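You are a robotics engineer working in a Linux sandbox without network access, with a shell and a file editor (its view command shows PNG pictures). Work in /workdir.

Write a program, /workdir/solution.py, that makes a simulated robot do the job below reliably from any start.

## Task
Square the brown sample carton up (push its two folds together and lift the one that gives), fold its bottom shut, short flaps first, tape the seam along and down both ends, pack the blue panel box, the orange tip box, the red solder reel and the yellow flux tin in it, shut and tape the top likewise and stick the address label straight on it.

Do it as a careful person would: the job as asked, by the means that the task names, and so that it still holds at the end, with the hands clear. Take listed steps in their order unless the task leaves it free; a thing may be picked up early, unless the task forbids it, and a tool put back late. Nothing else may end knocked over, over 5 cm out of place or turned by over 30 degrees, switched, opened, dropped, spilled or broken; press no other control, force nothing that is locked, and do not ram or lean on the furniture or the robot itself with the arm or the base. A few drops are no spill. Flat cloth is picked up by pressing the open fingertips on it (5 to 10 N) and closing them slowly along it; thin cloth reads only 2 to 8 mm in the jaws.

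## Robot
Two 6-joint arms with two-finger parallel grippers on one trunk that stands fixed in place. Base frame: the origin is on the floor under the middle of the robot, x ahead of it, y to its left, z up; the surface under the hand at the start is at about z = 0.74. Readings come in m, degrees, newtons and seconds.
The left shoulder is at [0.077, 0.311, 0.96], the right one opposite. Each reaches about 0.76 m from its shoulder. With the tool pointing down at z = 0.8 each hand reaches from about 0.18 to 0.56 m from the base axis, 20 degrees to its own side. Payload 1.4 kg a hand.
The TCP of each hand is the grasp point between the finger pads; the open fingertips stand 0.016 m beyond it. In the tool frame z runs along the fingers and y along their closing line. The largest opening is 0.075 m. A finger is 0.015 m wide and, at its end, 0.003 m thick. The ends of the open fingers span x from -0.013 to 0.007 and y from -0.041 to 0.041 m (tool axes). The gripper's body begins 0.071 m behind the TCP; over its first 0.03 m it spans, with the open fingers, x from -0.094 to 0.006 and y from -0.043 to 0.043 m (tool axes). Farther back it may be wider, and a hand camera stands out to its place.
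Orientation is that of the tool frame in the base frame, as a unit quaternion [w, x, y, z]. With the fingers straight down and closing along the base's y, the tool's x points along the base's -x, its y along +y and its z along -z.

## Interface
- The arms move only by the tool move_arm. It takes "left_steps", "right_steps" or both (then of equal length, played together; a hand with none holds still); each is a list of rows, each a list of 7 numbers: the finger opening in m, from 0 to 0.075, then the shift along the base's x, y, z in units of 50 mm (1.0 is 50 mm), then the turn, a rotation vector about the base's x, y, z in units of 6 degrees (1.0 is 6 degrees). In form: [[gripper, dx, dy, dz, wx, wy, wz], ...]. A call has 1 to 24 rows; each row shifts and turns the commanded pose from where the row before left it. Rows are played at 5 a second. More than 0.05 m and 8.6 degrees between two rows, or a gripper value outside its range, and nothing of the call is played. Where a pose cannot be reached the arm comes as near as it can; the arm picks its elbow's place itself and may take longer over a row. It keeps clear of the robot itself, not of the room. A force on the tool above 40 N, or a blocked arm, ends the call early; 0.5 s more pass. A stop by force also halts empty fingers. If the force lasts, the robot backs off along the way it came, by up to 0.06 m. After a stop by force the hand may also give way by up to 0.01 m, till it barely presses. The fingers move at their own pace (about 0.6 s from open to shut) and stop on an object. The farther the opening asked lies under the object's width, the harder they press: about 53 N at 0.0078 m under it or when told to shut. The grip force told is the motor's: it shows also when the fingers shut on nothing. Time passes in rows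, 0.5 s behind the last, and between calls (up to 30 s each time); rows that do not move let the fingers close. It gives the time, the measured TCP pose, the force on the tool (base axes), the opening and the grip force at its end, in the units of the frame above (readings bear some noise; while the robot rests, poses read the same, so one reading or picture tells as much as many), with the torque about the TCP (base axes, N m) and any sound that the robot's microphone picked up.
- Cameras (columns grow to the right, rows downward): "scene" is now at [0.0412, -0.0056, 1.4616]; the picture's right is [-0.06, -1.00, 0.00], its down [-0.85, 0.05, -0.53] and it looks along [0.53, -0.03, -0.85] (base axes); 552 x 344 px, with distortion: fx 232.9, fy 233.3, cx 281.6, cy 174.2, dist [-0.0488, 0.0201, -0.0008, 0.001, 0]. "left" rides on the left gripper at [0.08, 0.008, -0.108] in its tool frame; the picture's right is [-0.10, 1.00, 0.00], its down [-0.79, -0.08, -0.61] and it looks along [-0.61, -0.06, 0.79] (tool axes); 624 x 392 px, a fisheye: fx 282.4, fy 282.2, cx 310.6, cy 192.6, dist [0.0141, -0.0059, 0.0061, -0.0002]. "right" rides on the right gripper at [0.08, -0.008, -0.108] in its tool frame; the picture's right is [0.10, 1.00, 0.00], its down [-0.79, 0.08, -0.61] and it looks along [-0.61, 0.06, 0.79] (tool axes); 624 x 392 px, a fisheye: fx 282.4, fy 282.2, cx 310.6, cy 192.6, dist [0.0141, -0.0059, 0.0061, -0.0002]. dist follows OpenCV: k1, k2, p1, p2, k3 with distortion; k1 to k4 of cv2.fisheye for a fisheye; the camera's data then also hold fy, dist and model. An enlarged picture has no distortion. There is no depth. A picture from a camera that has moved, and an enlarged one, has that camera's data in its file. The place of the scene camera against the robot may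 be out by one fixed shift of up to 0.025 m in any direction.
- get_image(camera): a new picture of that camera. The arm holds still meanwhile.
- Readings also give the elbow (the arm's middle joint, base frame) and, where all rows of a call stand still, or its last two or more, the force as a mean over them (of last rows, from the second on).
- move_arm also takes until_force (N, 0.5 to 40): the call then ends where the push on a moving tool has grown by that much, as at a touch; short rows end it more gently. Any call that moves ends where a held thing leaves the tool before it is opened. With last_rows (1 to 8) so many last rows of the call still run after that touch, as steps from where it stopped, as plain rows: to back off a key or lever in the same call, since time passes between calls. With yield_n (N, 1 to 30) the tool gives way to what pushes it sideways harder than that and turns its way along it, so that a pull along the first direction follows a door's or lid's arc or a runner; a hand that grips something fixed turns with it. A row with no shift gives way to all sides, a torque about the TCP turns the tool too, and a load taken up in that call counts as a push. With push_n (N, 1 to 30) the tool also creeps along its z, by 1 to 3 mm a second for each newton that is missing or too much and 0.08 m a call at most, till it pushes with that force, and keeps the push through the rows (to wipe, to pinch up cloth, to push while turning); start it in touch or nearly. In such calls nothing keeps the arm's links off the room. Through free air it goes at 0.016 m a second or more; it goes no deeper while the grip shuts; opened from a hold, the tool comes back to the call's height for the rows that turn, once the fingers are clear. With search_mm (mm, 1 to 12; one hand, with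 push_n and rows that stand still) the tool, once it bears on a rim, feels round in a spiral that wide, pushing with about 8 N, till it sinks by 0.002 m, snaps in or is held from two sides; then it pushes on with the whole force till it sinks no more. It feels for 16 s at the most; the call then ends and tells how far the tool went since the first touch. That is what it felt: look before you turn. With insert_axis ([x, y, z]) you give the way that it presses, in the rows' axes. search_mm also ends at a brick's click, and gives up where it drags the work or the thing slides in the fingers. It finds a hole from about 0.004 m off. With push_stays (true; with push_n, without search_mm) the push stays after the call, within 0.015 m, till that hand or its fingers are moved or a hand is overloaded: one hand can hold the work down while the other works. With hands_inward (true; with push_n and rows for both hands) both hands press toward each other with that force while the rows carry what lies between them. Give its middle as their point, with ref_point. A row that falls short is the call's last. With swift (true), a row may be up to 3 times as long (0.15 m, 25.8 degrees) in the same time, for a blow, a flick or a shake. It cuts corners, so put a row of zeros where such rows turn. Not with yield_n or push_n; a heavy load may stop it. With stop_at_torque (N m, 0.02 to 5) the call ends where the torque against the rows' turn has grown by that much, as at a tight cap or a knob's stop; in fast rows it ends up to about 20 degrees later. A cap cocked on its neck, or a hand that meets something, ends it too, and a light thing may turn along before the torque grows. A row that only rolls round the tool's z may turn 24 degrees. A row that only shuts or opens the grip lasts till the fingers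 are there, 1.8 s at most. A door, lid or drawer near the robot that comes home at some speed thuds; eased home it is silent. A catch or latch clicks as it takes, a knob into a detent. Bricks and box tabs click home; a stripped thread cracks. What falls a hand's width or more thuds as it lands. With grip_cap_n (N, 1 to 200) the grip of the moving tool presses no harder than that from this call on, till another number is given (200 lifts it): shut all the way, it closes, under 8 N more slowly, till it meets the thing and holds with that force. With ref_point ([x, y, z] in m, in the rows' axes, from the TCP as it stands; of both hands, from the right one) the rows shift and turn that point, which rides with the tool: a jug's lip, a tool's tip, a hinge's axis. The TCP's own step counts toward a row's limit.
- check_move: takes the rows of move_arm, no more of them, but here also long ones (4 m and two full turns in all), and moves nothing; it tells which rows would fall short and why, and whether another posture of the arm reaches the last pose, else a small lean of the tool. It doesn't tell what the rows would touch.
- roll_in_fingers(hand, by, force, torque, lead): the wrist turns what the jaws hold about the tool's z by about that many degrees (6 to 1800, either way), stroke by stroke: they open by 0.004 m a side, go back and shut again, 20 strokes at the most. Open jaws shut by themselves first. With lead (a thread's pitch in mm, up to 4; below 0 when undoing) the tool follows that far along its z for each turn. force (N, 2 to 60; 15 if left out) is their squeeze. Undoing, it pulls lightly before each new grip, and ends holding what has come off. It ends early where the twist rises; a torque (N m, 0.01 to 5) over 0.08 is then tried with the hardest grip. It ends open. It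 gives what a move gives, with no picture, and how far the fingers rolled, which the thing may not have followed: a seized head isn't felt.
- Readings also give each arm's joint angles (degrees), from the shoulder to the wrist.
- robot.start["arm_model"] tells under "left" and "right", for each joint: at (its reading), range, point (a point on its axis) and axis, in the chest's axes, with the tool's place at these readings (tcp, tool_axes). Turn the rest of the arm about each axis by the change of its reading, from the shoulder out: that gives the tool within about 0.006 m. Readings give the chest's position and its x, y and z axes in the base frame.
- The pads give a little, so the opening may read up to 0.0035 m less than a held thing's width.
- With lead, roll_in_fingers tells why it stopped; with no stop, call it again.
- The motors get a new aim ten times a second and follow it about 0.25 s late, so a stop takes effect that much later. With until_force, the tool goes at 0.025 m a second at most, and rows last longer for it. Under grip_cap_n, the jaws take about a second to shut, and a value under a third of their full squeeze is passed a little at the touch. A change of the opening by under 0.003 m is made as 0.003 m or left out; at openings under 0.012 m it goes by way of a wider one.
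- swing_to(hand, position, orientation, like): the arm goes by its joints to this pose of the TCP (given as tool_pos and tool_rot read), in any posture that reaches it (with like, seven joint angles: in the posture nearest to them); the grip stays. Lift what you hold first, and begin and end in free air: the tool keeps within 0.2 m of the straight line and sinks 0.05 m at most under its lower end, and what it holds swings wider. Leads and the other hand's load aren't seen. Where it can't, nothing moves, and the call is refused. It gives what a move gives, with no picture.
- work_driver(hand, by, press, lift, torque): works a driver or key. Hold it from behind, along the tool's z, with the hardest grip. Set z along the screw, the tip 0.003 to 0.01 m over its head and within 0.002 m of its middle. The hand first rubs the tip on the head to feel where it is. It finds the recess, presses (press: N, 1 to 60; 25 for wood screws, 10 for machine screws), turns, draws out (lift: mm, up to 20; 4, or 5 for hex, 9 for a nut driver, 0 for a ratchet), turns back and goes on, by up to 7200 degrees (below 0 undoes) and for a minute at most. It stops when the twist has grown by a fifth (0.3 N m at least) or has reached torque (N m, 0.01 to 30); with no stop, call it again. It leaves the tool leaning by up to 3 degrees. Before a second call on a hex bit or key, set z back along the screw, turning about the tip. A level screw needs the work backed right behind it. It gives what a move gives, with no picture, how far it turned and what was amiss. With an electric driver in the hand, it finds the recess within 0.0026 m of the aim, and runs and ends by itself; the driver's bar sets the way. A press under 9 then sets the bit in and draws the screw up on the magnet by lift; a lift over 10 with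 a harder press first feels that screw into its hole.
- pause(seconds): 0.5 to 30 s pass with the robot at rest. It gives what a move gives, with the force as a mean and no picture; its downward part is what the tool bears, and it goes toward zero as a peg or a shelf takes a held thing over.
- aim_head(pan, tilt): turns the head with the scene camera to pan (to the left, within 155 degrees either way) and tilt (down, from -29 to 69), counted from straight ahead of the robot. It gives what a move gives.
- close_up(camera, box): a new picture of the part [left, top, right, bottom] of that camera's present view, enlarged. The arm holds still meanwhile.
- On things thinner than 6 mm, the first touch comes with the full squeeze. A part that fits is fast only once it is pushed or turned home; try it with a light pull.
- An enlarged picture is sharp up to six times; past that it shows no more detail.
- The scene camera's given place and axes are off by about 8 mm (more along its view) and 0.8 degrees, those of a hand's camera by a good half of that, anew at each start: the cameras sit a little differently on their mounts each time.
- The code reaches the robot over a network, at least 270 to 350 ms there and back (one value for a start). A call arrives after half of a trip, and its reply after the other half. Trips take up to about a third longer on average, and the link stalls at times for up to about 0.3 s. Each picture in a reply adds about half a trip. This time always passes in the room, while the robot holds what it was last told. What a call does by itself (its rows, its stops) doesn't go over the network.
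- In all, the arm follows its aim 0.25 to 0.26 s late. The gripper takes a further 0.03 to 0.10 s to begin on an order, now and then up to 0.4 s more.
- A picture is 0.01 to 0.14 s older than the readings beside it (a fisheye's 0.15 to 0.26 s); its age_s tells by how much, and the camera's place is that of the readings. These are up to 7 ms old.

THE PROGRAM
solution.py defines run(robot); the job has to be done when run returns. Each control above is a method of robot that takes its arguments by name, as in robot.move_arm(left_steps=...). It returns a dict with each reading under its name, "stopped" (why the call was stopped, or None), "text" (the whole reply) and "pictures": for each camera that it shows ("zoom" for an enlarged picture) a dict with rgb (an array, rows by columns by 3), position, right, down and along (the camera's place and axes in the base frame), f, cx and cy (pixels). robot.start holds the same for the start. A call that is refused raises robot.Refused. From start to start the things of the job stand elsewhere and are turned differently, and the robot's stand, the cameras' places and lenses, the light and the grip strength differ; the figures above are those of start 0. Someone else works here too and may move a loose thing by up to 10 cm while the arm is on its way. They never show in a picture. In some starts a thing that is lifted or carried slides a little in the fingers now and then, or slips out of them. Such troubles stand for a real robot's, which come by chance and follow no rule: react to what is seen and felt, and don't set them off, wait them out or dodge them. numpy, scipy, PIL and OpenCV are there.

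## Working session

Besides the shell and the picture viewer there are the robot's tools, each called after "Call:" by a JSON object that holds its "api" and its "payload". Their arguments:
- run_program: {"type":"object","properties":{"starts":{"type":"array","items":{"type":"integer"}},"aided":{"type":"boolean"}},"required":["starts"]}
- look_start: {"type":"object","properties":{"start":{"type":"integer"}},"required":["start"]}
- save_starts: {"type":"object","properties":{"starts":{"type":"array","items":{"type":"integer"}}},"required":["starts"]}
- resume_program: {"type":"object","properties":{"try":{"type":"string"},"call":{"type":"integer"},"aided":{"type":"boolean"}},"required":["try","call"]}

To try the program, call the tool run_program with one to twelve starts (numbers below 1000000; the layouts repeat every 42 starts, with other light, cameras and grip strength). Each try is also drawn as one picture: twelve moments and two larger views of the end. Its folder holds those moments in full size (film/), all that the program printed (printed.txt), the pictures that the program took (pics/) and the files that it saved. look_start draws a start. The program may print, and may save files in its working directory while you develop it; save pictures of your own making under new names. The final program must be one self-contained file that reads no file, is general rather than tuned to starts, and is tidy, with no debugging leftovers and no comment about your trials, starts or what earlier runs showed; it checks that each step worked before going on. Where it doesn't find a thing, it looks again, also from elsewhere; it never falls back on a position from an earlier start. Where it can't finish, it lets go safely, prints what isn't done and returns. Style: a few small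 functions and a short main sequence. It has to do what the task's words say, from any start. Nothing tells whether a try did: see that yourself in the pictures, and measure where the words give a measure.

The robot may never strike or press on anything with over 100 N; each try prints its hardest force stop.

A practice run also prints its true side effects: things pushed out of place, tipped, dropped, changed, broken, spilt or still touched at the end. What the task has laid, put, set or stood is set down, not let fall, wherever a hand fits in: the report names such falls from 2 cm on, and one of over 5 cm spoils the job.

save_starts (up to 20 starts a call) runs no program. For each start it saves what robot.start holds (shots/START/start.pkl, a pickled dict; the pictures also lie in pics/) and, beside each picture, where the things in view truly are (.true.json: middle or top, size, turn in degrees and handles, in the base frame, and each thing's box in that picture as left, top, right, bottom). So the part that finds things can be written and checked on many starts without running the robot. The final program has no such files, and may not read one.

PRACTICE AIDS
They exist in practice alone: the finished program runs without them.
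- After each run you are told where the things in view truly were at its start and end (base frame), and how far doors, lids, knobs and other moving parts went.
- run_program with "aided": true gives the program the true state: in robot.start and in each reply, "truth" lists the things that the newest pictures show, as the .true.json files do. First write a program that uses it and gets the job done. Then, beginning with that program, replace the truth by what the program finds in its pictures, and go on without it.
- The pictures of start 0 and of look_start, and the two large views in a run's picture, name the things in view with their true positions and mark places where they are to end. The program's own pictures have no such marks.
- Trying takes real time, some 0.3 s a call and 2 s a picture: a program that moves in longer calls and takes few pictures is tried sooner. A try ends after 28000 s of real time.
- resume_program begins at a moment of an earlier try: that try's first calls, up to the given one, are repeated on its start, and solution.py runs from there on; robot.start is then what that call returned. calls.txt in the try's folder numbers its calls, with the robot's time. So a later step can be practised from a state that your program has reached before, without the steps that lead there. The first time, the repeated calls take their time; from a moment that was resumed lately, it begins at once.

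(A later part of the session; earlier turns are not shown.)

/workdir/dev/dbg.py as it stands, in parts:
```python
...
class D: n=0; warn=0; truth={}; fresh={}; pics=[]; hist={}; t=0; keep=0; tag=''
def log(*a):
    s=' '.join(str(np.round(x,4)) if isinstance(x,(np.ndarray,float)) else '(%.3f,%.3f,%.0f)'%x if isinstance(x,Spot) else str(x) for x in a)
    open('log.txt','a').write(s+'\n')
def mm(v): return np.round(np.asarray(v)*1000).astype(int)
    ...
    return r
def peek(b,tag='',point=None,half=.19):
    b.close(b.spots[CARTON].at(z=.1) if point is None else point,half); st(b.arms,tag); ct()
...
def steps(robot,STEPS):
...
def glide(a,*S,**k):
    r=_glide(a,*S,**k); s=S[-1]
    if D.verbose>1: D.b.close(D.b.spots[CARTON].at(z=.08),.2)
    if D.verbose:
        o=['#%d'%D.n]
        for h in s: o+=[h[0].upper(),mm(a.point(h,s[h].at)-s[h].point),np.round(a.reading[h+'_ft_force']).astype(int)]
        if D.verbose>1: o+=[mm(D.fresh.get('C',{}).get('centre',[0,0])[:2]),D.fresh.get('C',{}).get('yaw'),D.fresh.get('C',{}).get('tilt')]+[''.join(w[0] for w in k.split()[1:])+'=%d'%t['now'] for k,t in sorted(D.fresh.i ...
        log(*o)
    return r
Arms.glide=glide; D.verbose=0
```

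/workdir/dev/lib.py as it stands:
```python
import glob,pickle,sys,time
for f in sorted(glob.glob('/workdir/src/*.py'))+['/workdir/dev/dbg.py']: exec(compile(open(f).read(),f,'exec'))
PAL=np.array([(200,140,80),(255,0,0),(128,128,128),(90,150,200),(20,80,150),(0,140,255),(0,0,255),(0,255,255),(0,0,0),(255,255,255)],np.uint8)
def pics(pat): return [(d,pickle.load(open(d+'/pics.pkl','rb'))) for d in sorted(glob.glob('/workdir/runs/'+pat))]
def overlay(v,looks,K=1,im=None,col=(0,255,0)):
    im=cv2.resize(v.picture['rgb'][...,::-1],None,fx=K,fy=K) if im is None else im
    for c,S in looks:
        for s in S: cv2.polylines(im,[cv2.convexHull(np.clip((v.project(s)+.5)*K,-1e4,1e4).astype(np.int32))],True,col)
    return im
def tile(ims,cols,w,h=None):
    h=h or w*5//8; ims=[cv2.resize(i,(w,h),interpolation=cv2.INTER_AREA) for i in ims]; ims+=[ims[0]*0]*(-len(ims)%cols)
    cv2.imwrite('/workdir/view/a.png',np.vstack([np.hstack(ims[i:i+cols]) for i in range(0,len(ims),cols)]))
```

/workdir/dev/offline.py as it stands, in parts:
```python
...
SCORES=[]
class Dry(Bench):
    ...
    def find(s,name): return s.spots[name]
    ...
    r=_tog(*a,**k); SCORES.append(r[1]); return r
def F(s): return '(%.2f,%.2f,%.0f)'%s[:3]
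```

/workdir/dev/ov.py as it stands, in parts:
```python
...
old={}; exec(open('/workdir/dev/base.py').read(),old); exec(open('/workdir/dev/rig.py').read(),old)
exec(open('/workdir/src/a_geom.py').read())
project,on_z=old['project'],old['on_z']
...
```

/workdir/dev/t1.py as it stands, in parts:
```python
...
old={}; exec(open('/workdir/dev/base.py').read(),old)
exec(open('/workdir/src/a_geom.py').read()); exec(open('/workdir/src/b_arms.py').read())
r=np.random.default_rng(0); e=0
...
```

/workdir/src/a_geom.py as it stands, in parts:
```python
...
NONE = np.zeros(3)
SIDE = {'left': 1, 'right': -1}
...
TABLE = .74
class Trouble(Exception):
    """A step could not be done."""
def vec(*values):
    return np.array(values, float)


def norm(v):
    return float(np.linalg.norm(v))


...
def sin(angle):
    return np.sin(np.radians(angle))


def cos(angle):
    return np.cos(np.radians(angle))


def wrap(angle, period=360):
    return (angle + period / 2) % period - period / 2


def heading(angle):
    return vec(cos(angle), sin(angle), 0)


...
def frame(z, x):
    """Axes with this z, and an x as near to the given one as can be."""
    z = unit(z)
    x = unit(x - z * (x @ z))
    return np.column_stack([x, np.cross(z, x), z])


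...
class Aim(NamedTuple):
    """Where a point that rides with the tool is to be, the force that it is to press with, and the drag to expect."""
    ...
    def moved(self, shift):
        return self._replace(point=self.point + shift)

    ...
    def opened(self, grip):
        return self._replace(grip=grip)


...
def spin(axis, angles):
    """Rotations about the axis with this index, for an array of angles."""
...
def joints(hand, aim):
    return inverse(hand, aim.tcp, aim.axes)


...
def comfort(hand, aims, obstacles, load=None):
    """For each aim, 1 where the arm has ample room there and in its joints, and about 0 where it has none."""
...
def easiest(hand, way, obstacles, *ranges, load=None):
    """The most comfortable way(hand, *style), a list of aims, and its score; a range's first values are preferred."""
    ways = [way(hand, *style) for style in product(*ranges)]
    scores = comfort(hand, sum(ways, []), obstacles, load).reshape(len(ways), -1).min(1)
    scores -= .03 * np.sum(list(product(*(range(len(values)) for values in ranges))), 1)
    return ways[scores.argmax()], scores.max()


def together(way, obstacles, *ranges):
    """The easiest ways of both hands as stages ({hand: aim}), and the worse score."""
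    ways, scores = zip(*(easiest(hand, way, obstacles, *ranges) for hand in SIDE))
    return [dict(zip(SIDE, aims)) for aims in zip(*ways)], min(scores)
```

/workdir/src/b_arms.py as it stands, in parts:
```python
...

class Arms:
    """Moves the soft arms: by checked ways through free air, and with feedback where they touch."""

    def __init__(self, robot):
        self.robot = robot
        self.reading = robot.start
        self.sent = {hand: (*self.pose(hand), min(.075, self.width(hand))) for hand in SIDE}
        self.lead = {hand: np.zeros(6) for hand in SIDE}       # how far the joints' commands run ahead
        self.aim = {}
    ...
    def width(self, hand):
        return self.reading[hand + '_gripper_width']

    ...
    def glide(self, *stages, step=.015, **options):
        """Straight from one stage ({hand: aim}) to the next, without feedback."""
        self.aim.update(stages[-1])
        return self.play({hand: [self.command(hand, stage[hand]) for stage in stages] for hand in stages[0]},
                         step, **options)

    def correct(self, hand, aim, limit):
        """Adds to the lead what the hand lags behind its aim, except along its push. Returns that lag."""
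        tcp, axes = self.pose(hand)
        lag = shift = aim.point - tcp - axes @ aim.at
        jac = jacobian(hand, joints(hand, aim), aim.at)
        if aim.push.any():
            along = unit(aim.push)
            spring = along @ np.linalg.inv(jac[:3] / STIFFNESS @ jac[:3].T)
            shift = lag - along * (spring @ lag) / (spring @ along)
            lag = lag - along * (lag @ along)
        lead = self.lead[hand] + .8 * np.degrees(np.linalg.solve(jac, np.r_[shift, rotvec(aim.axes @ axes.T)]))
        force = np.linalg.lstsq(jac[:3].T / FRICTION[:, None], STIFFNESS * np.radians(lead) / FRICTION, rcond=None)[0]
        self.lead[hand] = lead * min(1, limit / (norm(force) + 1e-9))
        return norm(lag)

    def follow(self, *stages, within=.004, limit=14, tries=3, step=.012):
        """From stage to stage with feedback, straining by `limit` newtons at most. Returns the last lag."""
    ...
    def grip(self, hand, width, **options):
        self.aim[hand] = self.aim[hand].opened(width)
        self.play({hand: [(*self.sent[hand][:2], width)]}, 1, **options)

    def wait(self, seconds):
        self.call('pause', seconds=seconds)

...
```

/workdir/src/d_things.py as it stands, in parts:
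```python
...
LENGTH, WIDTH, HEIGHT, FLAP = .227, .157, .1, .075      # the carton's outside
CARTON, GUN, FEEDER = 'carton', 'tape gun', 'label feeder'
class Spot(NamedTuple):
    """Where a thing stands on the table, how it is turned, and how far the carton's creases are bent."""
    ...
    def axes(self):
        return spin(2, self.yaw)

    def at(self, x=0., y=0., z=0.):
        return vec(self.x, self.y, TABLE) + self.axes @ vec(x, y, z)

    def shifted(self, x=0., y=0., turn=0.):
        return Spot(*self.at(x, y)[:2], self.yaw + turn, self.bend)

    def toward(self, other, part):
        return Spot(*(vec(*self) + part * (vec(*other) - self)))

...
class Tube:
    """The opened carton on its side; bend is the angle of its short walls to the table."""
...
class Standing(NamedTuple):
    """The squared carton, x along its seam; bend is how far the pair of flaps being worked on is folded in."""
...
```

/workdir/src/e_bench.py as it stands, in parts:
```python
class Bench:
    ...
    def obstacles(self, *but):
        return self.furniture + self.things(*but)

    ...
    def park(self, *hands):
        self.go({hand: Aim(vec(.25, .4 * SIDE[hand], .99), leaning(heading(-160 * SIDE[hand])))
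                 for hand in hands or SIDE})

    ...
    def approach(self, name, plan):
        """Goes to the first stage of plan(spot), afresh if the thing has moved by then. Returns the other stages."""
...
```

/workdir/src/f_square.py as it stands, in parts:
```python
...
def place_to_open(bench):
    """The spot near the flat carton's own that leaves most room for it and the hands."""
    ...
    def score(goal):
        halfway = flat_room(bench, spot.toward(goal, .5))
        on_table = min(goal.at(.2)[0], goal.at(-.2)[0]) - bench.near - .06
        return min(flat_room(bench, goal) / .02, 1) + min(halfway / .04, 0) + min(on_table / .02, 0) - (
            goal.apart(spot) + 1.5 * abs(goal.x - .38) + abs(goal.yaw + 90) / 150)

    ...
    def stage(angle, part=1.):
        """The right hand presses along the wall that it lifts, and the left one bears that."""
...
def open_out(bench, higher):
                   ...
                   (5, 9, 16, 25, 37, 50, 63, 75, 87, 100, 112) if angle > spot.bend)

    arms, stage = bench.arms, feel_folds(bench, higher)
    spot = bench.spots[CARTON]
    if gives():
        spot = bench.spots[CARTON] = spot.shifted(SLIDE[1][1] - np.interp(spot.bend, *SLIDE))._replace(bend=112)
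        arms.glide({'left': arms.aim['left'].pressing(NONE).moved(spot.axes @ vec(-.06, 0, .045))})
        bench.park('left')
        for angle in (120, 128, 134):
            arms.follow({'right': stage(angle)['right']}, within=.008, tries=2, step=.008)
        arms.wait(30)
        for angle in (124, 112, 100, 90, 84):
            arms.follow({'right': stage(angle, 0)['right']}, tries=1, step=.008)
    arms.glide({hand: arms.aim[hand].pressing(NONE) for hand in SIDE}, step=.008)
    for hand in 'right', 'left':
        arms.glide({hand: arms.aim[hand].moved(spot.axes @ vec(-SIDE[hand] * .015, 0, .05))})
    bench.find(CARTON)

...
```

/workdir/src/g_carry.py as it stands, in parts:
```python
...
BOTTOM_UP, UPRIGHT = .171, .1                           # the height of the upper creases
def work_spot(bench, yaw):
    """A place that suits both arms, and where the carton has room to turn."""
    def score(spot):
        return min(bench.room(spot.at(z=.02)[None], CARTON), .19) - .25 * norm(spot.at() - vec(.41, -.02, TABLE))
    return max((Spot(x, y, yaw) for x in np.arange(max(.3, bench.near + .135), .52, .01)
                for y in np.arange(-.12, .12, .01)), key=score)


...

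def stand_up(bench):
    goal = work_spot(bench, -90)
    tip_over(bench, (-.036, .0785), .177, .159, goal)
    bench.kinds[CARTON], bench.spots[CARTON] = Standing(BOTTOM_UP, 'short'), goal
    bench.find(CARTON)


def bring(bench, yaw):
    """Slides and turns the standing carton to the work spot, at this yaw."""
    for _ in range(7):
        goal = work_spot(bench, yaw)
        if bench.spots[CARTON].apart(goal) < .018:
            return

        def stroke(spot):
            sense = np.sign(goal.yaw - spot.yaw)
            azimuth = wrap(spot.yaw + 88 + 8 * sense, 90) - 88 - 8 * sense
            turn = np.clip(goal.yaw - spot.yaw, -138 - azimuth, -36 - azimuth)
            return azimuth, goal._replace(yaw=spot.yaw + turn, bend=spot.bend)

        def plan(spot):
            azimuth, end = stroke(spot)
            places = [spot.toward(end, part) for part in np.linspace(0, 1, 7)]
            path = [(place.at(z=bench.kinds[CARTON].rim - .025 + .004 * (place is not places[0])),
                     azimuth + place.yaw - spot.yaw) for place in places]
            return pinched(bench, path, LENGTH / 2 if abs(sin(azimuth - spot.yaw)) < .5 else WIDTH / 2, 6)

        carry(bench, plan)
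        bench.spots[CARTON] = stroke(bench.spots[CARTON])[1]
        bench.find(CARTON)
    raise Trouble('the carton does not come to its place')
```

```bash
cd /workdir && dev/mk && cat > dev/k1.py <<'EOF'
exec(open('/workdir/dev/offline.py').read())
def at_flap(spot,goal,pitch,bend,skew,side,shift):
    part=min(1,pitch/75)
    body=spin(2,spot.toward(goal,part).yaw)@spin(0,-pitch); flap=body@spin(0,-bend)
    foot=spot.at(0,.123)+part*(goal.at(0,-WIDTH/2)-spot.at(0,.123))
    return Aim(foot+body@vec(shift,-.171,.155)-flap[:,1]*(FLAP-.006),flap@frame(heading(90-skew),side*heading(-skew)),.0,NONE)
b=Dry(0); obst=b.furniture[:2]
goal=Spot(.41,-.02,-90)
for spot in [Spot(x,y,yaw) for x in (.35,.42,.52) for y in (-.15,-.05,.05) for yaw in (-105,-75)]:
    out=[]
    for hand in SIDE:
        best=[]
        for side,bend,skew,shift,end in product((1,-1),(20,30,40,50),(-40,-30,-20,-10,0,10,20,30,40),(0,.04,-.04),(-10,0)):
            if skew*side<-35 or skew*side>20: continue
            aims=[at_flap(spot,goal,p,np.interp(p,(0,60),(bend,end)),skew,side,shift) for p in (0,20,40,60,75,90)]
            first=aims[0].moved(-Z*FLAP*sin(bend)).opened(.05); aims=[first.moved(-.04*first.axes[:,2]),first]+aims
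            best.append((round(comfort(hand,aims,obst).min()-abs(shift)-bend/200-abs(skew)/300+.1,2),side,bend,skew,shift,end))
        out.append(max(best))
    print(F(spot),*out)
EOF
python3 dev/k1.py
```

```text
14:04:47
(0.35,-0.15,-105) (np.float64(0.75), -1, 50, 30, 0, -10) (np.float64(0.78), 1, 50, -20, 0, -10)
(0.35,-0.15,-75) (np.float64(-0.14), -1, 50, 30, 0.04, -10) (np.float64(0.51), 1, 50, -10, 0.04, -10)
(0.35,-0.05,-105) (np.float64(0.75), -1, 50, 30, 0, -10) (np.float64(0.56), 1, 50, -30, 0, -10)
(0.35,-0.05,-75) (np.float64(0.08), -1, 50, 30, 0.04, -10) (np.float64(0.75), 1, 50, -20, 0, -10)
(0.35,0.05,-105) (np.float64(0.75), -1, 50, 30, 0, -10) (np.float64(0.09), 1, 50, -10, 0.04, -10)
(0.35,0.05,-75) (np.float64(0.56), -1, 50, 30, 0, -10) (np.float64(0.75), 1, 50, -20, 0, -10)
(0.42,-0.15,-105) (np.float64(0.85), -1, 30, 30, 0, -10) (np.float64(0.83), 1, 40, -20, 0, -10)
(0.42,-0.15,-75) (np.float64(0.75), -1, 50, 30, 0, -10) (np.float64(0.78), 1, 50, -20, 0, -10)
(0.42,-0.05,-105) (np.float64(0.85), -1, 30, 30, 0, -10) (np.float64(0.83), 1, 40, -20, 0, -10)
(0.42,-0.05,-75) (np.float64(0.8), -1, 40, 30, 0, -10) (np.float64(0.83), 1, 40, -20, 0, -10)
(0.42,0.05,-105) (np.float64(0.76), -1, 40, 30, 0.04, -10) (np.float64(0.8), 1, 40, -30, 0, -10)
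(0.42,0.05,-75) (np.float64(0.8), -1, 40, 30, 0, -10) (np.float64(0.88), 1, 30, -20, 0, -10)
(0.52,-0.15,-105) (np.float64(0.9), -1, 20, 30, 0, -10) (np.float64(0.93), 1, 20, -20, 0, -10)
(0.52,-0.15,-75) (np.float64(0.9), -1, 20, 30, 0, -10) (np.float64(0.83), 1, 40, -20, 0, -10)
(0.52,-0.05,-105) (np.float64(0.9), -1, 20, 30, 0, -10) (np.float64(0.93), 1, 20, -20, 0, -10)
(0.52,-0.05,-75) (np.float64(0.9), -1, 20, 30, 0, -10) (np.float64(0.88), 1, 30, -20, 0, -10)
(0.52,0.05,-105) (np.float64(0.85), -1, 30, 30, 0, -10) (np.float64(0.93), 1, 20, -20, 0, -10)
(0.52,0.05,-75) (np.float64(0.9), -1, 20, 30, 0, -10) (np.float64(0.93), 1, 20, -20, 0, -10)
```

```bash
cd /workdir && python3 - <<'EOF'
import re
s=open('src/g_carry.py').read()
old=s[s.index('def stand_up(bench):'):s.index('def bring(bench, yaw):')]
new='''def stand_up(bench):
    """Scoops up the near upper flap, and by it tips the carton over its far lower edge onto the work spot."""
    def plan(spot):
        def way(hand, slope, skew):
            def aim(pitch, bend, slope, width):
                part = np.clip((pitch - scooped) / (80 - scooped), 0, 1)
                body = spot.toward(goal, part).axes @ spin(0, -pitch)
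                foot = (1 - part) * spot.at(0, .123) + part * goal.at(0, -WIDTH / 2)
                axes = body @ spin(0, pitch - slope) @ spin(2, -SIDE[hand] * skew) @ frame(Y, -SIDE[hand] * X)
                edge = foot + body @ vec(0, -BOTTOM_UP - FLAP * cos(bend), .155 + FLAP * sin(bend))
                return Aim(edge, axes, width, vec(0, SIDE[hand] * width / 2, -.008))

            scooped = .7 * slope
            first = aim(0, 0, slope, .044).opened(.06)
            scoop = [aim(part * scooped, bend, slope, width) for part, bend, width in
                     ((.3, 0, .04), (.7, 0, .025), (1, 0, .014), (1, .3 * slope, 0))]
            tip = [aim(pitch, bend, pitch + bend, 0) for pitch, bend in np.linspace((scooped, .3 * slope), (90, -6), 8)]
            return [first.moved(-.06 * first.axes[:, 2]), first, *scoop, *tip]

        hand, (aims, _) = max(((hand, easiest(hand, way, bench.obstacles(CARTON), (20, 30, 40, 50), (20, 30, 10)))
                               for hand in SIDE), key=lambda found: found[1][1])
        return [{hand: aim} for aim in aims]

    arms, goal = bench.arms, work_spot(bench, -90)
    for _ in range(4):
        bench.park()
        stages = bench.approach(CARTON, plan)
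        hand, = stages[0]
        arms.follow(stages[0])
        arms.glide(*stages[1:5], step=.008)
        arms.wait(.5)
        if arms.width(hand) > .001:
            arms.glide(*stages[5:], step=.01)
            arms.follow(stages[-1])
            bench.kinds[CARTON], bench.spots[CARTON] = Standing(BOTTOM_UP, 'short'), goal
        arms.grip(hand, .04)
        arms.glide({hand: arms.aim[hand].moved(-.06 * arms.aim[hand].axes[:, 2])})
        bench.find(CARTON)
        if isinstance(bench.kinds[CARTON], Standing):
            return
    raise Trouble('the carton cannot be stood up')


'''
s=s.replace(old,new); open('src/g_carry.py','w').write(s)
s=open('src/f_square.py').read()
s=s.replace('''        for angle in (120, 128, 134):
            arms.follow({'right': stage(angle)['right']}, within=.008, tries=2, step=.008)''','''        for angle in (120, 127, 131):
            arms.follow({'right': stage(angle)['right']}, within=.008, limit=5, tries=2, step=.008)''')
s=s.replace("1.5 * abs(goal.x - .38)","1.5 * abs(goal.x - .41)")
open('src/f_square.py','w').write(s)
EOF
dev/mk && cat > dev/k2.py <<'EOF'
exec(open('/workdir/dev/offline.py').read())
b=Dry(0); b.kinds[CARTON]=Tube(); b.spots[CARTON]=Spot(.42,-.05,-90,90)
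class Stop(Exception): pass
def ap(name,plan):
    for s in plan(b.spots[name]):
        (h,a),=s.items(); print(h,np.round(a.point,3),np.round(a.tcp,3),np.round(a.axes[:,2],2),np.round(a.axes@a.at,3),a.grip,np.round(joints(h,a)))
    raise Stop
b.approach=ap
try: stand_up(b)
except Stop: pass
EOF
python3 dev/k2.py
```

```text
14:06:47
left [ 0.264 -0.02   0.935] [ 0.251 -0.024  0.915] [ 0.56 -0.5  -0.66] [0.012 0.004 0.019] 0.06 [ 73.   1. 134.   2. 113. -37.]
left [ 0.297 -0.05   0.895] [ 0.285 -0.054  0.876] [ 0.56 -0.5  -0.66] [0.012 0.004 0.019] 0.06 [ 69.  14. 129.  -9. 110. -40.]
left [ 0.329 -0.05   0.937] [ 0.318 -0.054  0.919] [ 0.56 -0.5  -0.66] [0.011 0.004 0.018] 0.04 [ 64.  11. 122.   1. 106. -44.]
left [ 0.383 -0.05   0.983] [ 0.378 -0.054  0.97 ] [ 0.56 -0.5  -0.66] [0.005 0.004 0.013] 0.025 [ 56.  13. 107.  12. 100. -50.]
left [ 0.43  -0.05   1.008] [ 0.429 -0.054  0.998] [ 0.56 -0.5  -0.66] [0.001 0.004 0.01 ] 0.014 [ 50.  18.  94.  20.  96. -54.]
left [ 0.444 -0.05   1.023] [ 0.448 -0.054  1.017] [ 0.56 -0.5  -0.66] [-0.004  0.004  0.005] 0 [ 48.  20.  87.  25.  94. -55.]
left [ 0.444 -0.05   1.023] [ 0.448 -0.054  1.017] [ 0.56 -0.5  -0.66] [-0.004  0.004  0.005] 0 [ 48.  20.  87.  25.  94. -55.]
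left [ 0.443 -0.045  1.031] [ 0.447 -0.049  1.026] [ 0.5  -0.5  -0.71] [-0.004  0.004  0.006] 0 [ 46.  21.  81.  33.  91. -54.]
left [ 0.443 -0.04   1.035] [ 0.446 -0.044  1.029] [ 0.44 -0.5  -0.75] [-0.003  0.004  0.006] 0 [ 45.  23.  74.  41.  87. -53.]
left [ 0.443 -0.034  1.034] [ 0.446 -0.038  1.028] [ 0.37 -0.5  -0.78] [-0.003  0.004  0.006] 0 [ 43.  26.  69.  47.  84. -52.]
left [ 0.442 -0.029  1.029] [ 0.444 -0.033  1.022] [ 0.3  -0.5  -0.81] [-0.002  0.004  0.006] 0 [ 41.  28.  65.  52.  80. -51.]
left [ 0.44  -0.024  1.019] [ 0.442 -0.028  1.012] [ 0.23 -0.5  -0.83] [-0.002  0.004  0.007] 0 [ 40.  31.  62.  56.  77. -50.]
left [ 0.447 -0.02   1.004] [ 0.448 -0.024  0.997] [ 0.16 -0.5  -0.85] [-0.001  0.004  0.007] 0 [ 38.  35.  57.  61.  73. -51.]
left [ 0.478 -0.02   0.986] [ 0.478 -0.024  0.979] [ 0.09 -0.5  -0.86] [-0.001  0.004  0.007] 0 [ 35.  50.  35.  72.  69. -53.]
```

```bash
cd /workdir && sed -i 's/vec(0, SIDE\[hand\] \* width \/ 2, -.008))/vec(0, -SIDE[hand] * width \/ 2, -.008))/' src/g_carry.py && cat > dev/x3.py <<'EOF'
def run(robot):
    D.keep=0
    steps(robot,[('square',square_up),('stand',stand_up),('bring',lambda b: bring(b,-90))])
EOF
cat > dev/x4.py <<'EOF'
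def run(robot):
    D.verbose=2
    steps(robot,[('square',square_up),('stand',stand_up)])
EOF
dev/res 060_start1 square dev/x4.py; ls runs | tail -8
```

```text
runs/060_start1 call 80
14:06:57
059_start0
059_start1
060_start1
060_start12
060_start14
060_start8
061_start1
062_start1
```

Call:
{"api": "resume_program", "payload": {"try": "060_start1", "call": 80, "aided": true}}

```text
start 1: the program ran to its end; ended at 224 s after 23 calls; force stops 0; side effects: so carton back bottom is still touched; picture: runs/063_start1/film.png
truly, at the start (base frame, m): blue panel box middle [0.692, 0.183, 0.759], turned -10.0 degrees; brown sample carton inside top [0.463, 0.144, 0.818], turned -92.0 degrees; orange tip box middle [0.599, -0.431, 0.752], turned -138.0 degrees; red solder reel middle [0.619, 0.311, 0.756], turned 157.0 degrees; yellow flux tin middle [0.443, -0.392, 0.755], turned 170.0 degrees; address label middle [0.448, 0.335, 0.815], turned -90.0 degrees; brown sample carton back bottom flap middle [0.414, -0.005, 0.751], turned to 0.0 degrees (shut 90.0, open 0.0); brown sample carton back wall middle [0.501, -0.007, 0.751], turned to 178.0 degrees (shut 90.0, open 0.0); brown sample carton front bottom flap middle [0.419, 0.145, 0.742], turned to 0.0 degrees (shut 90.0, open 0.0); brown sample carton left bottom flap middle [0.424, 0.18, 0.748], turned to 0.0 degrees (shut 90.0, open 0.0); label feeder middle [0.481, 0.335, 0.777], turned -90.0 degrees; brown sample carton back top flap middle [0.587, -0.01, 0.751], turned to 0.0 degrees (shut 90.0, open 0.0); red tape gun middle [0.519, -0.256, 0.769], turned 10.0 degrees; brown sample carton left wall middle [0.506, 0.178, 0.748], turned to 2.0 degrees (shut 90.0, open 0.0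); brown sample carton front top flap middle [0.592, 0.14, 0.742], turned to 0.0 degrees (shut 90.0, open 0.0)
truly, at the end (base frame, m): brown sample carton middle [0.329, 0.001, 0.864], turned -93.0 degrees; blue panel box middle [0.692, 0.183, 0.759], turned -10.0 degrees; brown sample carton inside top [0.405, -0.003, 0.907], turned -93.0 degrees; orange tip box middle [0.599, -0.431, 0.752], turned -138.0 degrees; red solder reel middle [0.619, 0.311, 0.756], turned 157.0 degrees; address label middle [0.448, 0.335, 0.815], turned -90.0 degrees; brown sample carton back bottom flap middle [0.475, -0.042, 0.951], turned to 0.7 degrees (shut 90.0, open 0.0); brown sample carton right bottom flap middle [0.395, -0.132, 0.947], turned to -0.3 degrees (shut 90.0, open 0.0); brown sample carton back wall middle [0.476, -0.042, 0.865], turned to 103.4 degrees (shut 90.0, open 0.0); brown sample carton right wall middle [0.395, -0.132, 0.864], turned to 76.6 degrees (shut 90.0, open 0.0); brown sample carton front bottom flap middle [0.328, 0.001, 0.95], turned to 0.1 degrees (shut 90.0, open 0.0); brown sample carton left bottom flap middle [0.409, 0.091, 0.947], turned to -0.0 degrees (shut 90.0, open 0.0); brown sample carton left wall middle [0.41, 0.091, 0.865], turned to 76.6 degrees (shut 90.0, open 0.0); brown sample carton back top flap middle [0.476, -0.042, 0.778], turned to 0.2 degrees (shut 90.0, open 0.0); brown sample carton right top flap middle [0.396, -0.132, 0.782], turned to 0.0 degrees (shut 90.0, open 0.0); brown sample carton front top flap middle [0.33, 0.001, 0.778], turned to 1.5 degrees (shut 90.0, open 0.0)
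truly, parts that move: brown sample carton back bottom flap turns from 90 (shut) to 0 (open) degrees: 0 at the start, -6.6 to 13.5 on the way, 0.7 at the end; brown sample carton back wall turns from 90 (shut) to 0 (open) degrees: 178 at the start, 87 to 178 on the way, 103.4 at the end; brown sample carton front bottom flap turns from 90 (shut) to 0 (open) degrees: 0 at the start, 0 to 0.1 on the way, 0.1 at the end; brown sample carton left bottom flap turns from 90 (shut) to 0 (open) degrees: 0 at the start, 0 to 0 on the way, -0 at the end; brown sample carton back top flap turns from 90 (shut) to 0 (open) degrees: 0 at the start, 0 to 7.7 on the way, 0.2 at the end; brown sample carton left wall turns from 90 (shut) to 0 (open) degrees: 2 at the start, 2 to 93 on the way, 76.6 at the end; brown sample carton front top flap turns from 90 (shut) to 0 (open) degrees: 0 at the start, 0 to 1.5 on the way, 1.5 at the end; brown sample carton right wall turns from 90 (shut) to 0 (open) degrees: 93 at the start, 76.6 to 93 on the way, 76.6 at the end
```

```bash
cd /workdir && dev/lg 063 - && dev/v 4 400 zoom
```

```text
runs/063_start1
#85 t=195 find carton (0.446,-0.003,-78,93) err -1,1,0 tilt 0 lw=93
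#87 R [-2 0 1] [-1 -1 0] [447 -4] -78.0 0 lw=93
#89 R [2 2 2] [-1 0 -2] [459 -2] -78.0 12 bbf=-6 lw=88
#93 R [-9 -2 18] [-5 -2 8] [374 4] -86.0 90 bbf=12 btf=6 lw=82
#95 R [-9 -5 -2] [-5 -2 2] [377 5] -86.0 91 bbf=13 btf=7 lw=82
#97 R [-56 -31 -32] [7 4 4] [353 2] -86.0 90 bbf=10 lw=78
#99 R [-41 -22 -5] [6 5 10] [352 2] -85.0 90 bbf=12 lw=76
#102 R [-67 -37 -55] [0 0 -1] [329 1] -93.0 90 lw=76
#103 t=222 find carton (0.392,-0.013,-106,7) err -10,7,-12 tilt 90 lw=76
== stand call 103 t=222
real 43 sim 222 calls 103
```

View /workdir/view/a.png

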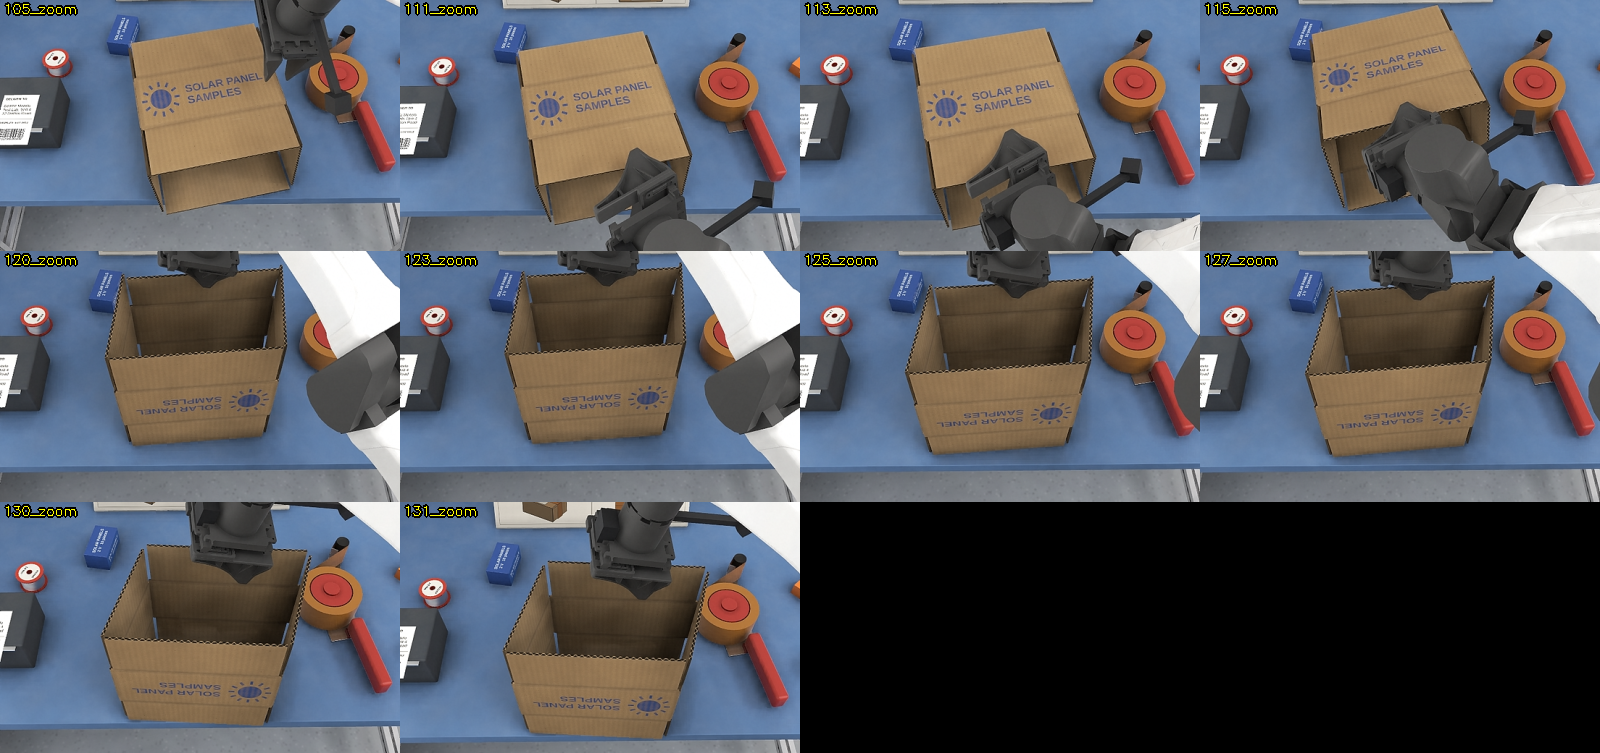

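```bash
cd /workdir && tail -22 runs/063_start1/calls.txt | cut -c1-200
```

```text
82 186.9 s move_arm
83 193.1 s move_arm
84 195.3 s move_arm
85 195.8 s close_up
86 197.9 s move_arm
87 198.3 s close_up
88 201.9 s move_arm
89 202.4 s close_up
90 204.0 s pause
91 209.8 s move_arm
92 213.3 s move_arm
93 213.7 s close_up
94 215.0 s move_arm
95 215.4 s close_up
96 217.1 s move_arm
97 217.5 s close_up
98 218.8 s move_arm
99 219.2 s close_up
100 220.7 s move_arm
101 222.4 s move_arm
102 222.8 s close_up
103 223.3 s close_up
```

```bash
cd /workdir && python3 - <<'EOF'
s=open('dev/dbg.py').read()
s=s.replace("        if D.verbose>1: o+=[mm(D.fresh","        for h in s if D.joints else (): o+=['q',np.round(joints(h,s[h])).astype(int),np.round(np.delete(a.reading[h+'_joint angles'],2)).astype(int),'lead',np.round(a.lead[h],1)]\n        if D.verbose>1: o+=[mm(D.fresh")
s=s.replace("D.verbose=0","D.verbose=0; D.joints=0")
open('dev/dbg.py','w').write(s)
EOF
sed -i 's/D.verbose=2/D.verbose=1; D.joints=1/' dev/x4.py; dev/res 060_start1 square dev/x4.py
```

```text
runs/060_start1 call 80
14:08:50
```

Call:
{"api": "resume_program", "payload": {"try": "060_start1", "call": 80}}

```text
start 1: the program ran to its end; ended at 220 s after 16 calls; force stops 0; side effects: none; picture: runs/064_start1/film.png
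truly, at the start (base frame, m): blue panel box middle [0.692, 0.183, 0.759], turned -10.0 degrees; brown sample carton inside top [0.463, 0.144, 0.818], turned -92.0 degrees; orange tip box middle [0.599, -0.431, 0.752], turned -138.0 degrees; red solder reel middle [0.619, 0.311, 0.756], turned 157.0 degrees; yellow flux tin middle [0.443, -0.392, 0.755], turned 170.0 degrees; address label middle [0.448, 0.335, 0.815], turned -90.0 degrees; brown sample carton back bottom flap middle [0.414, -0.005, 0.751], turned to 0.0 degrees (shut 90.0, open 0.0); brown sample carton back wall middle [0.501, -0.007, 0.751], turned to 178.0 degrees (shut 90.0, open 0.0); brown sample carton front bottom flap middle [0.419, 0.145, 0.742], turned to 0.0 degrees (shut 90.0, open 0.0); brown sample carton left bottom flap middle [0.424, 0.18, 0.748], turned to 0.0 degrees (shut 90.0, open 0.0); label feeder middle [0.481, 0.335, 0.777], turned -90.0 degrees; brown sample carton back top flap middle [0.587, -0.01, 0.751], turned to 0.0 degrees (shut 90.0, open 0.0); red tape gun middle [0.519, -0.256, 0.769], turned 10.0 degrees; brown sample carton left wall middle [0.506, 0.178, 0.748], turned to 2.0 degrees (shut 90.0, open 0.0); brown sample carton front top flap middle [0.592, 0.14, 0.742], turned to 0.0 degrees (shut 90.0, open 0.0)
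truly, at the end (base frame, m): brown sample carton middle [0.345, 0.032, 0.864], turned -104.0 degrees; blue panel box middle [0.692, 0.183, 0.759], turned -10.0 degrees; brown sample carton inside top [0.42, 0.013, 0.906], turned -104.0 degrees; orange tip box middle [0.599, -0.431, 0.752], turned -138.0 degrees; red solder reel middle [0.619, 0.311, 0.756], turned 157.0 degrees; address label middle [0.448, 0.335, 0.815], turned -90.0 degrees; brown sample carton back bottom flap middle [0.477, -0.045, 0.95], turned to 1.5 degrees (shut 90.0, open 0.0); brown sample carton right bottom flap middle [0.383, -0.115, 0.946], turned to 0.0 degrees (shut 90.0, open 0.0); brown sample carton back wall middle [0.478, -0.045, 0.864], turned to 106.2 degrees (shut 90.0, open 0.0); brown sample carton right wall middle [0.383, -0.115, 0.864], turned to 73.8 degrees (shut 90.0, open 0.0); brown sample carton front bottom flap middle [0.345, 0.032, 0.95], turned to 0.1 degrees (shut 90.0, open 0.0); brown sample carton left bottom flap middle [0.44, 0.101, 0.946], turned to -0.0 degrees (shut 90.0, open 0.0); brown sample carton back top flap middle [0.478, -0.045, 0.778], turned to -0.2 degrees (shut 90.0, open 0.0); brown sample carton left wall middle [0.44, 0.101, 0.864], turned to 73.8 degrees (shut 90.0, open 0.0); brown sample carton right top flap middle [0.383, -0.115, 0.782], turned to 0.3 degrees (shut 90.0, open 0.0); brown sample carton front top flap middle [0.346, 0.032, 0.778], turned to 1.6 degrees (shut 90.0, open 0.0)
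truly, parts that move: brown sample carton back bottom flap turns from 90 (shut) to 0 (open) degrees: 0 at the start, -6.3 to 9.6 on the way, 1.5 at the end; brown sample carton back wall turns from 90 (shut) to 0 (open) degrees: 178 at the start, 87 to 178 on the way, 106.2 at the end; brown sample carton front bottom flap turns from 90 (shut) to 0 (open) degrees: 0 at the start, 0 to 0.1 on the way, 0.1 at the end; brown sample carton left bottom flap turns from 90 (shut) to 0 (open) degrees: 0 at the start, 0 to 0 on the way, -0 at the end; brown sample carton back top flap turns from 90 (shut) to 0 (open) degrees: 0 at the start, -0.2 to 0 on the way, -0.2 at the end; brown sample carton left wall turns from 90 (shut) to 0 (open) degrees: 2 at the start, 2 to 93 on the way, 73.8 at the end; brown sample carton front top flap turns from 90 (shut) to 0 (open) degrees: 0 at the start, 0 to 1.6 on the way, 1.6 at the end; brown sample carton right wall turns from 90 (shut) to 0 (open) degrees: 93 at the start, 73.7 to 93 on the way, 73.8 at the end
```

```bash
cd /workdir && dev/lg 064 - 
```

```text
runs/064_start1
#85 t=195 find carton (0.446,-0.003,-78,93)
#86 R [-2 1 1] [-1 -1 0] q [61 11 154 -54 116 -73] [62 10 154 -53 117 -73] lead [0. 0. 0. 0. 0. 0.]
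#87 R [2 2 3] [0 1 -1] q [55 6 145 -40 111 -75] [55 6 144 -41 111 -75] lead [-0.3 0.5 0.2 -0.9 -0.4 -0.2]
#90 R [24 -12 39] [0 -3 8] q [32 62 14 89 76 -57] [30 56 18 74 79 -60] lead [-0.3 0.5 0.2 -0.9 -0.4 -0.2]
#91 R [15 -17 19] [0 -3 5] q [32 62 14 89 76 -57] [30 57 18 77 79 -60] lead [-0.3 0.5 0.2 -0.9 -0.4 -0.2]
#92 R [-27 -35 -8] [6 1 8] q [32 62 14 89 76 -57] [31 39 56 61 79 -60] lead [-0. -22.2 45.4 -23.2 -0. -0. ]
#93 R [-17 -31 5] [7 2 9] q [32 62 14 89 76 -57] [31 38 56 60 79 -60] lead [-0. -22.2 45.4 -23.2 -0. -0. ]
#95 R [-66 -38 -54] [4 2 2] q [30 56 14 95 76 -59] [30 35 58 72 76 -59] lead [-0. -22.2 45.4 -23.2 -0. -0. ]
#96 t=219 find carton (0.399,0.002,-117,6)
== stand call 96 t=219
real 29 sim 219 calls 96
```

```bash
cd /workdir && python3 - <<'EOF'
s=open('src/b_arms.py').read()
s=s.replace("self.lead[hand] = lead * min(1, limit / (norm(force) + 1e-9))","self.lead[hand] = lead / max(1, norm(force) / limit, *np.abs(lead) / MOST_LEAD)")
s=s.replace("class Arms:","MOST_LEAD = vec(7, 7, 7, 25, 25, 12)\n\n\nclass Arms:")
open('src/b_arms.py','w').write(s)
s=open('src/a_geom.py').read()
s=s.replace('''def together(way''','''def either(way, obstacles, *ranges):
    """The easiest way of either hand as stages ({hand: aim}), and its score."""
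    ways = {hand: easiest(hand, way, obstacles, *ranges) for hand in SIDE}
    hand = max(ways, key=lambda hand: ways[hand][1])
    return [{hand: aim} for aim in ways[hand][0]], ways[hand][1]


def together(way''')
open('src/a_geom.py','w').write(s)
s=open('src/g_carry.py').read()
s=s.replace("def way(hand, slope, skew):","def way(hand, slope, skew, last, offset):")
s=s.replace("edge = foot + body @ vec(0, -BOTTOM_UP","edge = foot + body @ vec(-SIDE[hand] * offset, -BOTTOM_UP")
s=s.replace("(90, -6), 8)]","(90, last), 8)]")
a=s.index("        hand, (aims, _) = max("); b=s.index("    arms, goal = bench.arms, work_spot")
s=s[:a]+"        return either(way, bench.obstacles(CARTON), (20, 30, 40, 50), (20, 30, 10), (-8, -14, -20), (0, .04))[0]\n\n"+s[b:]
s=s.replace("bench.near + .135","bench.near + .105").replace("vec(.41, -.02, TABLE)","vec(.39, -.02, TABLE)")
open('src/g_carry.py','w').write(s)
s=open('dev/dbg.py').read()
s=s.replace("def peek(",'''_either=either
def either(way,*a,**k):
    r=_either(way,*a,**k)
    if r[1]<.4: log('  low comfort',way.__qualname__.split('.')[0],'%.2f'%r[1])
    return r
def peek(''')
open('dev/dbg.py','w').write(s)
s=open('dev/offline.py').read()
s=s.replace("def F(s)",'''_eit=either
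def either(*a,**k):
    r=_eit(*a,**k); SCORES.append(r[1]); return r
def F(s)''')
open('dev/offline.py','w').write(s)
EOF
dev/mk; cat > dev/k2.py <<'EOF'
exec(open('/workdir/dev/offline.py').read())
class Stop(Exception): pass
import time
for n in range(20):
    b=Dry(n); 
    s=b.spots[CARTON]; b.spots[CARTON]=s._replace(yaw=wrap(s.yaw+90,180)-90)
    g=place_to_open(b); b.kinds[CARTON]=Tube(); b.spots[CARTON]=g.shifted(.025)._replace(bend=90)
    def ap(name,plan):
        t=time.time(); S_=plan(b.spots[name]); (h,a),=S_[-1].items(); (h,a0),=S_[0].items()
        print(n,'near %.2f'%b.near,F(s),F(b.spots[CARTON]),F(work_spot(b,-90)),h,'%.2f'%SCORES[-1],np.round(a0.axes[:,2],2),np.round(a.axes[:,2],2),np.round(joints(h,a)),'%.1fs'%(time.time()-t))
        raise Stop
    b.approach=ap
    try: stand_up(b)
    except Stop: pass
EOF
python3 dev/k2.py
```

```text
14:10:27
0 near 0.22 (0.39,-0.03,-84) (0.38,-0.02,-100) (0.39,-0.02,-90) left 0.91 [ 0.65 -0.46 -0.6 ] [ 0.13 -0.34 -0.93] [ 36.  40.  51.  71.  78. -54.] 0.5s
1 near 0.32 (0.50,0.07,-92) (0.43,0.02,-80) (0.43,-0.02,-90) right 0.94 [ 0.74  0.48 -0.47] [ 0.23  0.34 -0.91] [ 35.  42.  50.  66.  81. -56.] 0.4s
2 near 0.27 (0.46,-0.01,-108) (0.37,-0.03,-90) (0.39,-0.02,-90) right 0.91 [ 0.6   0.34 -0.72] [ 0.13  0.34 -0.93] [ 36.  40.  51.  71.  78. -54.] 0.4s
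3 near 0.27 (0.46,0.03,-90) (0.38,-0.02,-80) (0.39,-0.01,-90) right 0.91 [ 0.65  0.46 -0.6 ] [ 0.13  0.34 -0.93] [ 33.  35.  60.  68.  77. -57.] 0.4s
4 near 0.32 (0.51,-0.02,-90) (0.43,-0.05,-80) (0.43,-0.02,-90) right 0.91 [ 0.65  0.46 -0.6 ] [ 0.23  0.34 -0.91] [ 35.  42.  50.  66.  81. -56.] 0.4s
5 near 0.27 (0.47,0.01,-92) (0.37,0.00,-90) (0.39,-0.01,-90) left 0.88 [ 0.6  -0.34 -0.72] [ 0.13 -0.34 -0.93] [ 35.  38.  54.  70.  78. -55.] 0.4s
6 near 0.18 (0.27,-0.07,-111) (0.36,0.02,-100) (0.32,-0.00,-90) left 0.91 [ 0.54 -0.44 -0.72] [ 0.13 -0.34 -0.93] [ 43.  27.  71.  62.  81. -46.] 0.5s
7 near 0.22 (0.41,-0.07,-90) (0.42,-0.08,-100) (0.38,-0.02,-90) left 0.94 [ 0.74 -0.48 -0.47] [ 0.13 -0.34 -0.93] [ 36.  37.  56.  69.  79. -53.] 0.5s
8 near 0.18 (0.29,0.07,-106) (0.40,0.05,-90) (0.39,0.01,-90) left 0.94 [ 0.72 -0.34 -0.6 ] [ 0.13 -0.34 -0.93] [ 37.  42.  47.  72.  79. -53.] 0.5s
9 near 0.22 (0.41,-0.02,-90) (0.38,-0.04,-110) (0.37,-0.03,-90) left 0.94 [ 0.56 -0.57 -0.6 ] [ 0.13 -0.34 -0.93] [ 42.  45.  42.  73.  80. -48.] 0.4s
10 near 0.27 (0.46,-0.02,-90) (0.38,-0.07,-80) (0.39,-0.02,-90) right 0.94 [ 0.65  0.46 -0.6 ] [ 0.13  0.34 -0.93] [ 36.  40.  51.  71.  78. -54.] 0.4s
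11 near 0.32 (0.51,-0.02,-90) (0.43,-0.05,-80) (0.43,-0.02,-90) right 0.91 [ 0.65  0.46 -0.6 ] [ 0.23  0.34 -0.91] [ 35.  42.  50.  66.  81. -56.] 0.4s
12 near 0.18 (0.42,-0.04,-100) (0.52,-0.04,-90) (0.39,-0.02,-90) right 1.00 [ 0.88  0.34 -0.32] [ 0.13  0.34 -0.93] [ 36.  40.  51.  71.  78. -54.] 0.5s
13 near 0.22 (0.51,-0.01,-7) (0.42,0.02,-60) (0.39,-0.00,-90) right 0.94 [ 0.45  0.66 -0.6 ] [ 0.13  0.34 -0.93] [ 38.  44.  44.  73.  79. -52.] 0.5s
14 near 0.27 (0.43,-0.11,-79) (0.45,-0.11,-100) (0.40,-0.06,-90) right 0.97 [ 0.86  0.2  -0.47] [ 0.13  0.34 -0.93] [ 31.  36.  58.  69.  77. -59.] 0.4s
15 near 0.18 (0.40,0.05,-64) (0.36,0.03,-90) (0.35,-0.00,-90) left 0.88 [ 0.66 -0.5  -0.56] [ 0.12 -0.5  -0.86] [ 33.  22.  81.  54.  69. -55.] 0.5s
16 near 0.18 (0.40,0.02,-96) (0.44,0.01,-80) (0.39,0.01,-90) left 0.94 [ 0.83 -0.36 -0.43] [ 0.12 -0.5  -0.86] [ 34.  34.  62.  60.  70. -54.] 0.5s
17 near 0.27 (0.46,0.03,-90) (0.47,0.02,-100) (0.39,-0.01,-90) right 0.97 [ 0.89  0.35 -0.3 ] [ 0.12  0.5  -0.86] [ 34.  34.  62.  60.  70. -54.] 0.4s
18 near 0.22 (0.40,-0.08,-87) (0.42,-0.08,-100) (0.39,-0.02,-90) left 0.94 [ 0.74 -0.48 -0.47] [ 0.13 -0.34 -0.93] [ 36.  40.  51.  71.  78. -54.] 0.5s
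19 near 0.18 (0.32,0.01,-87) (0.40,-0.01,-90) (0.39,-0.02,-90) left 0.91 [ 0.66 -0.5  -0.56] [ 0.12 -0.5  -0.86] [ 37.  39.  54.  62.  71. -51.] 0.5s
```

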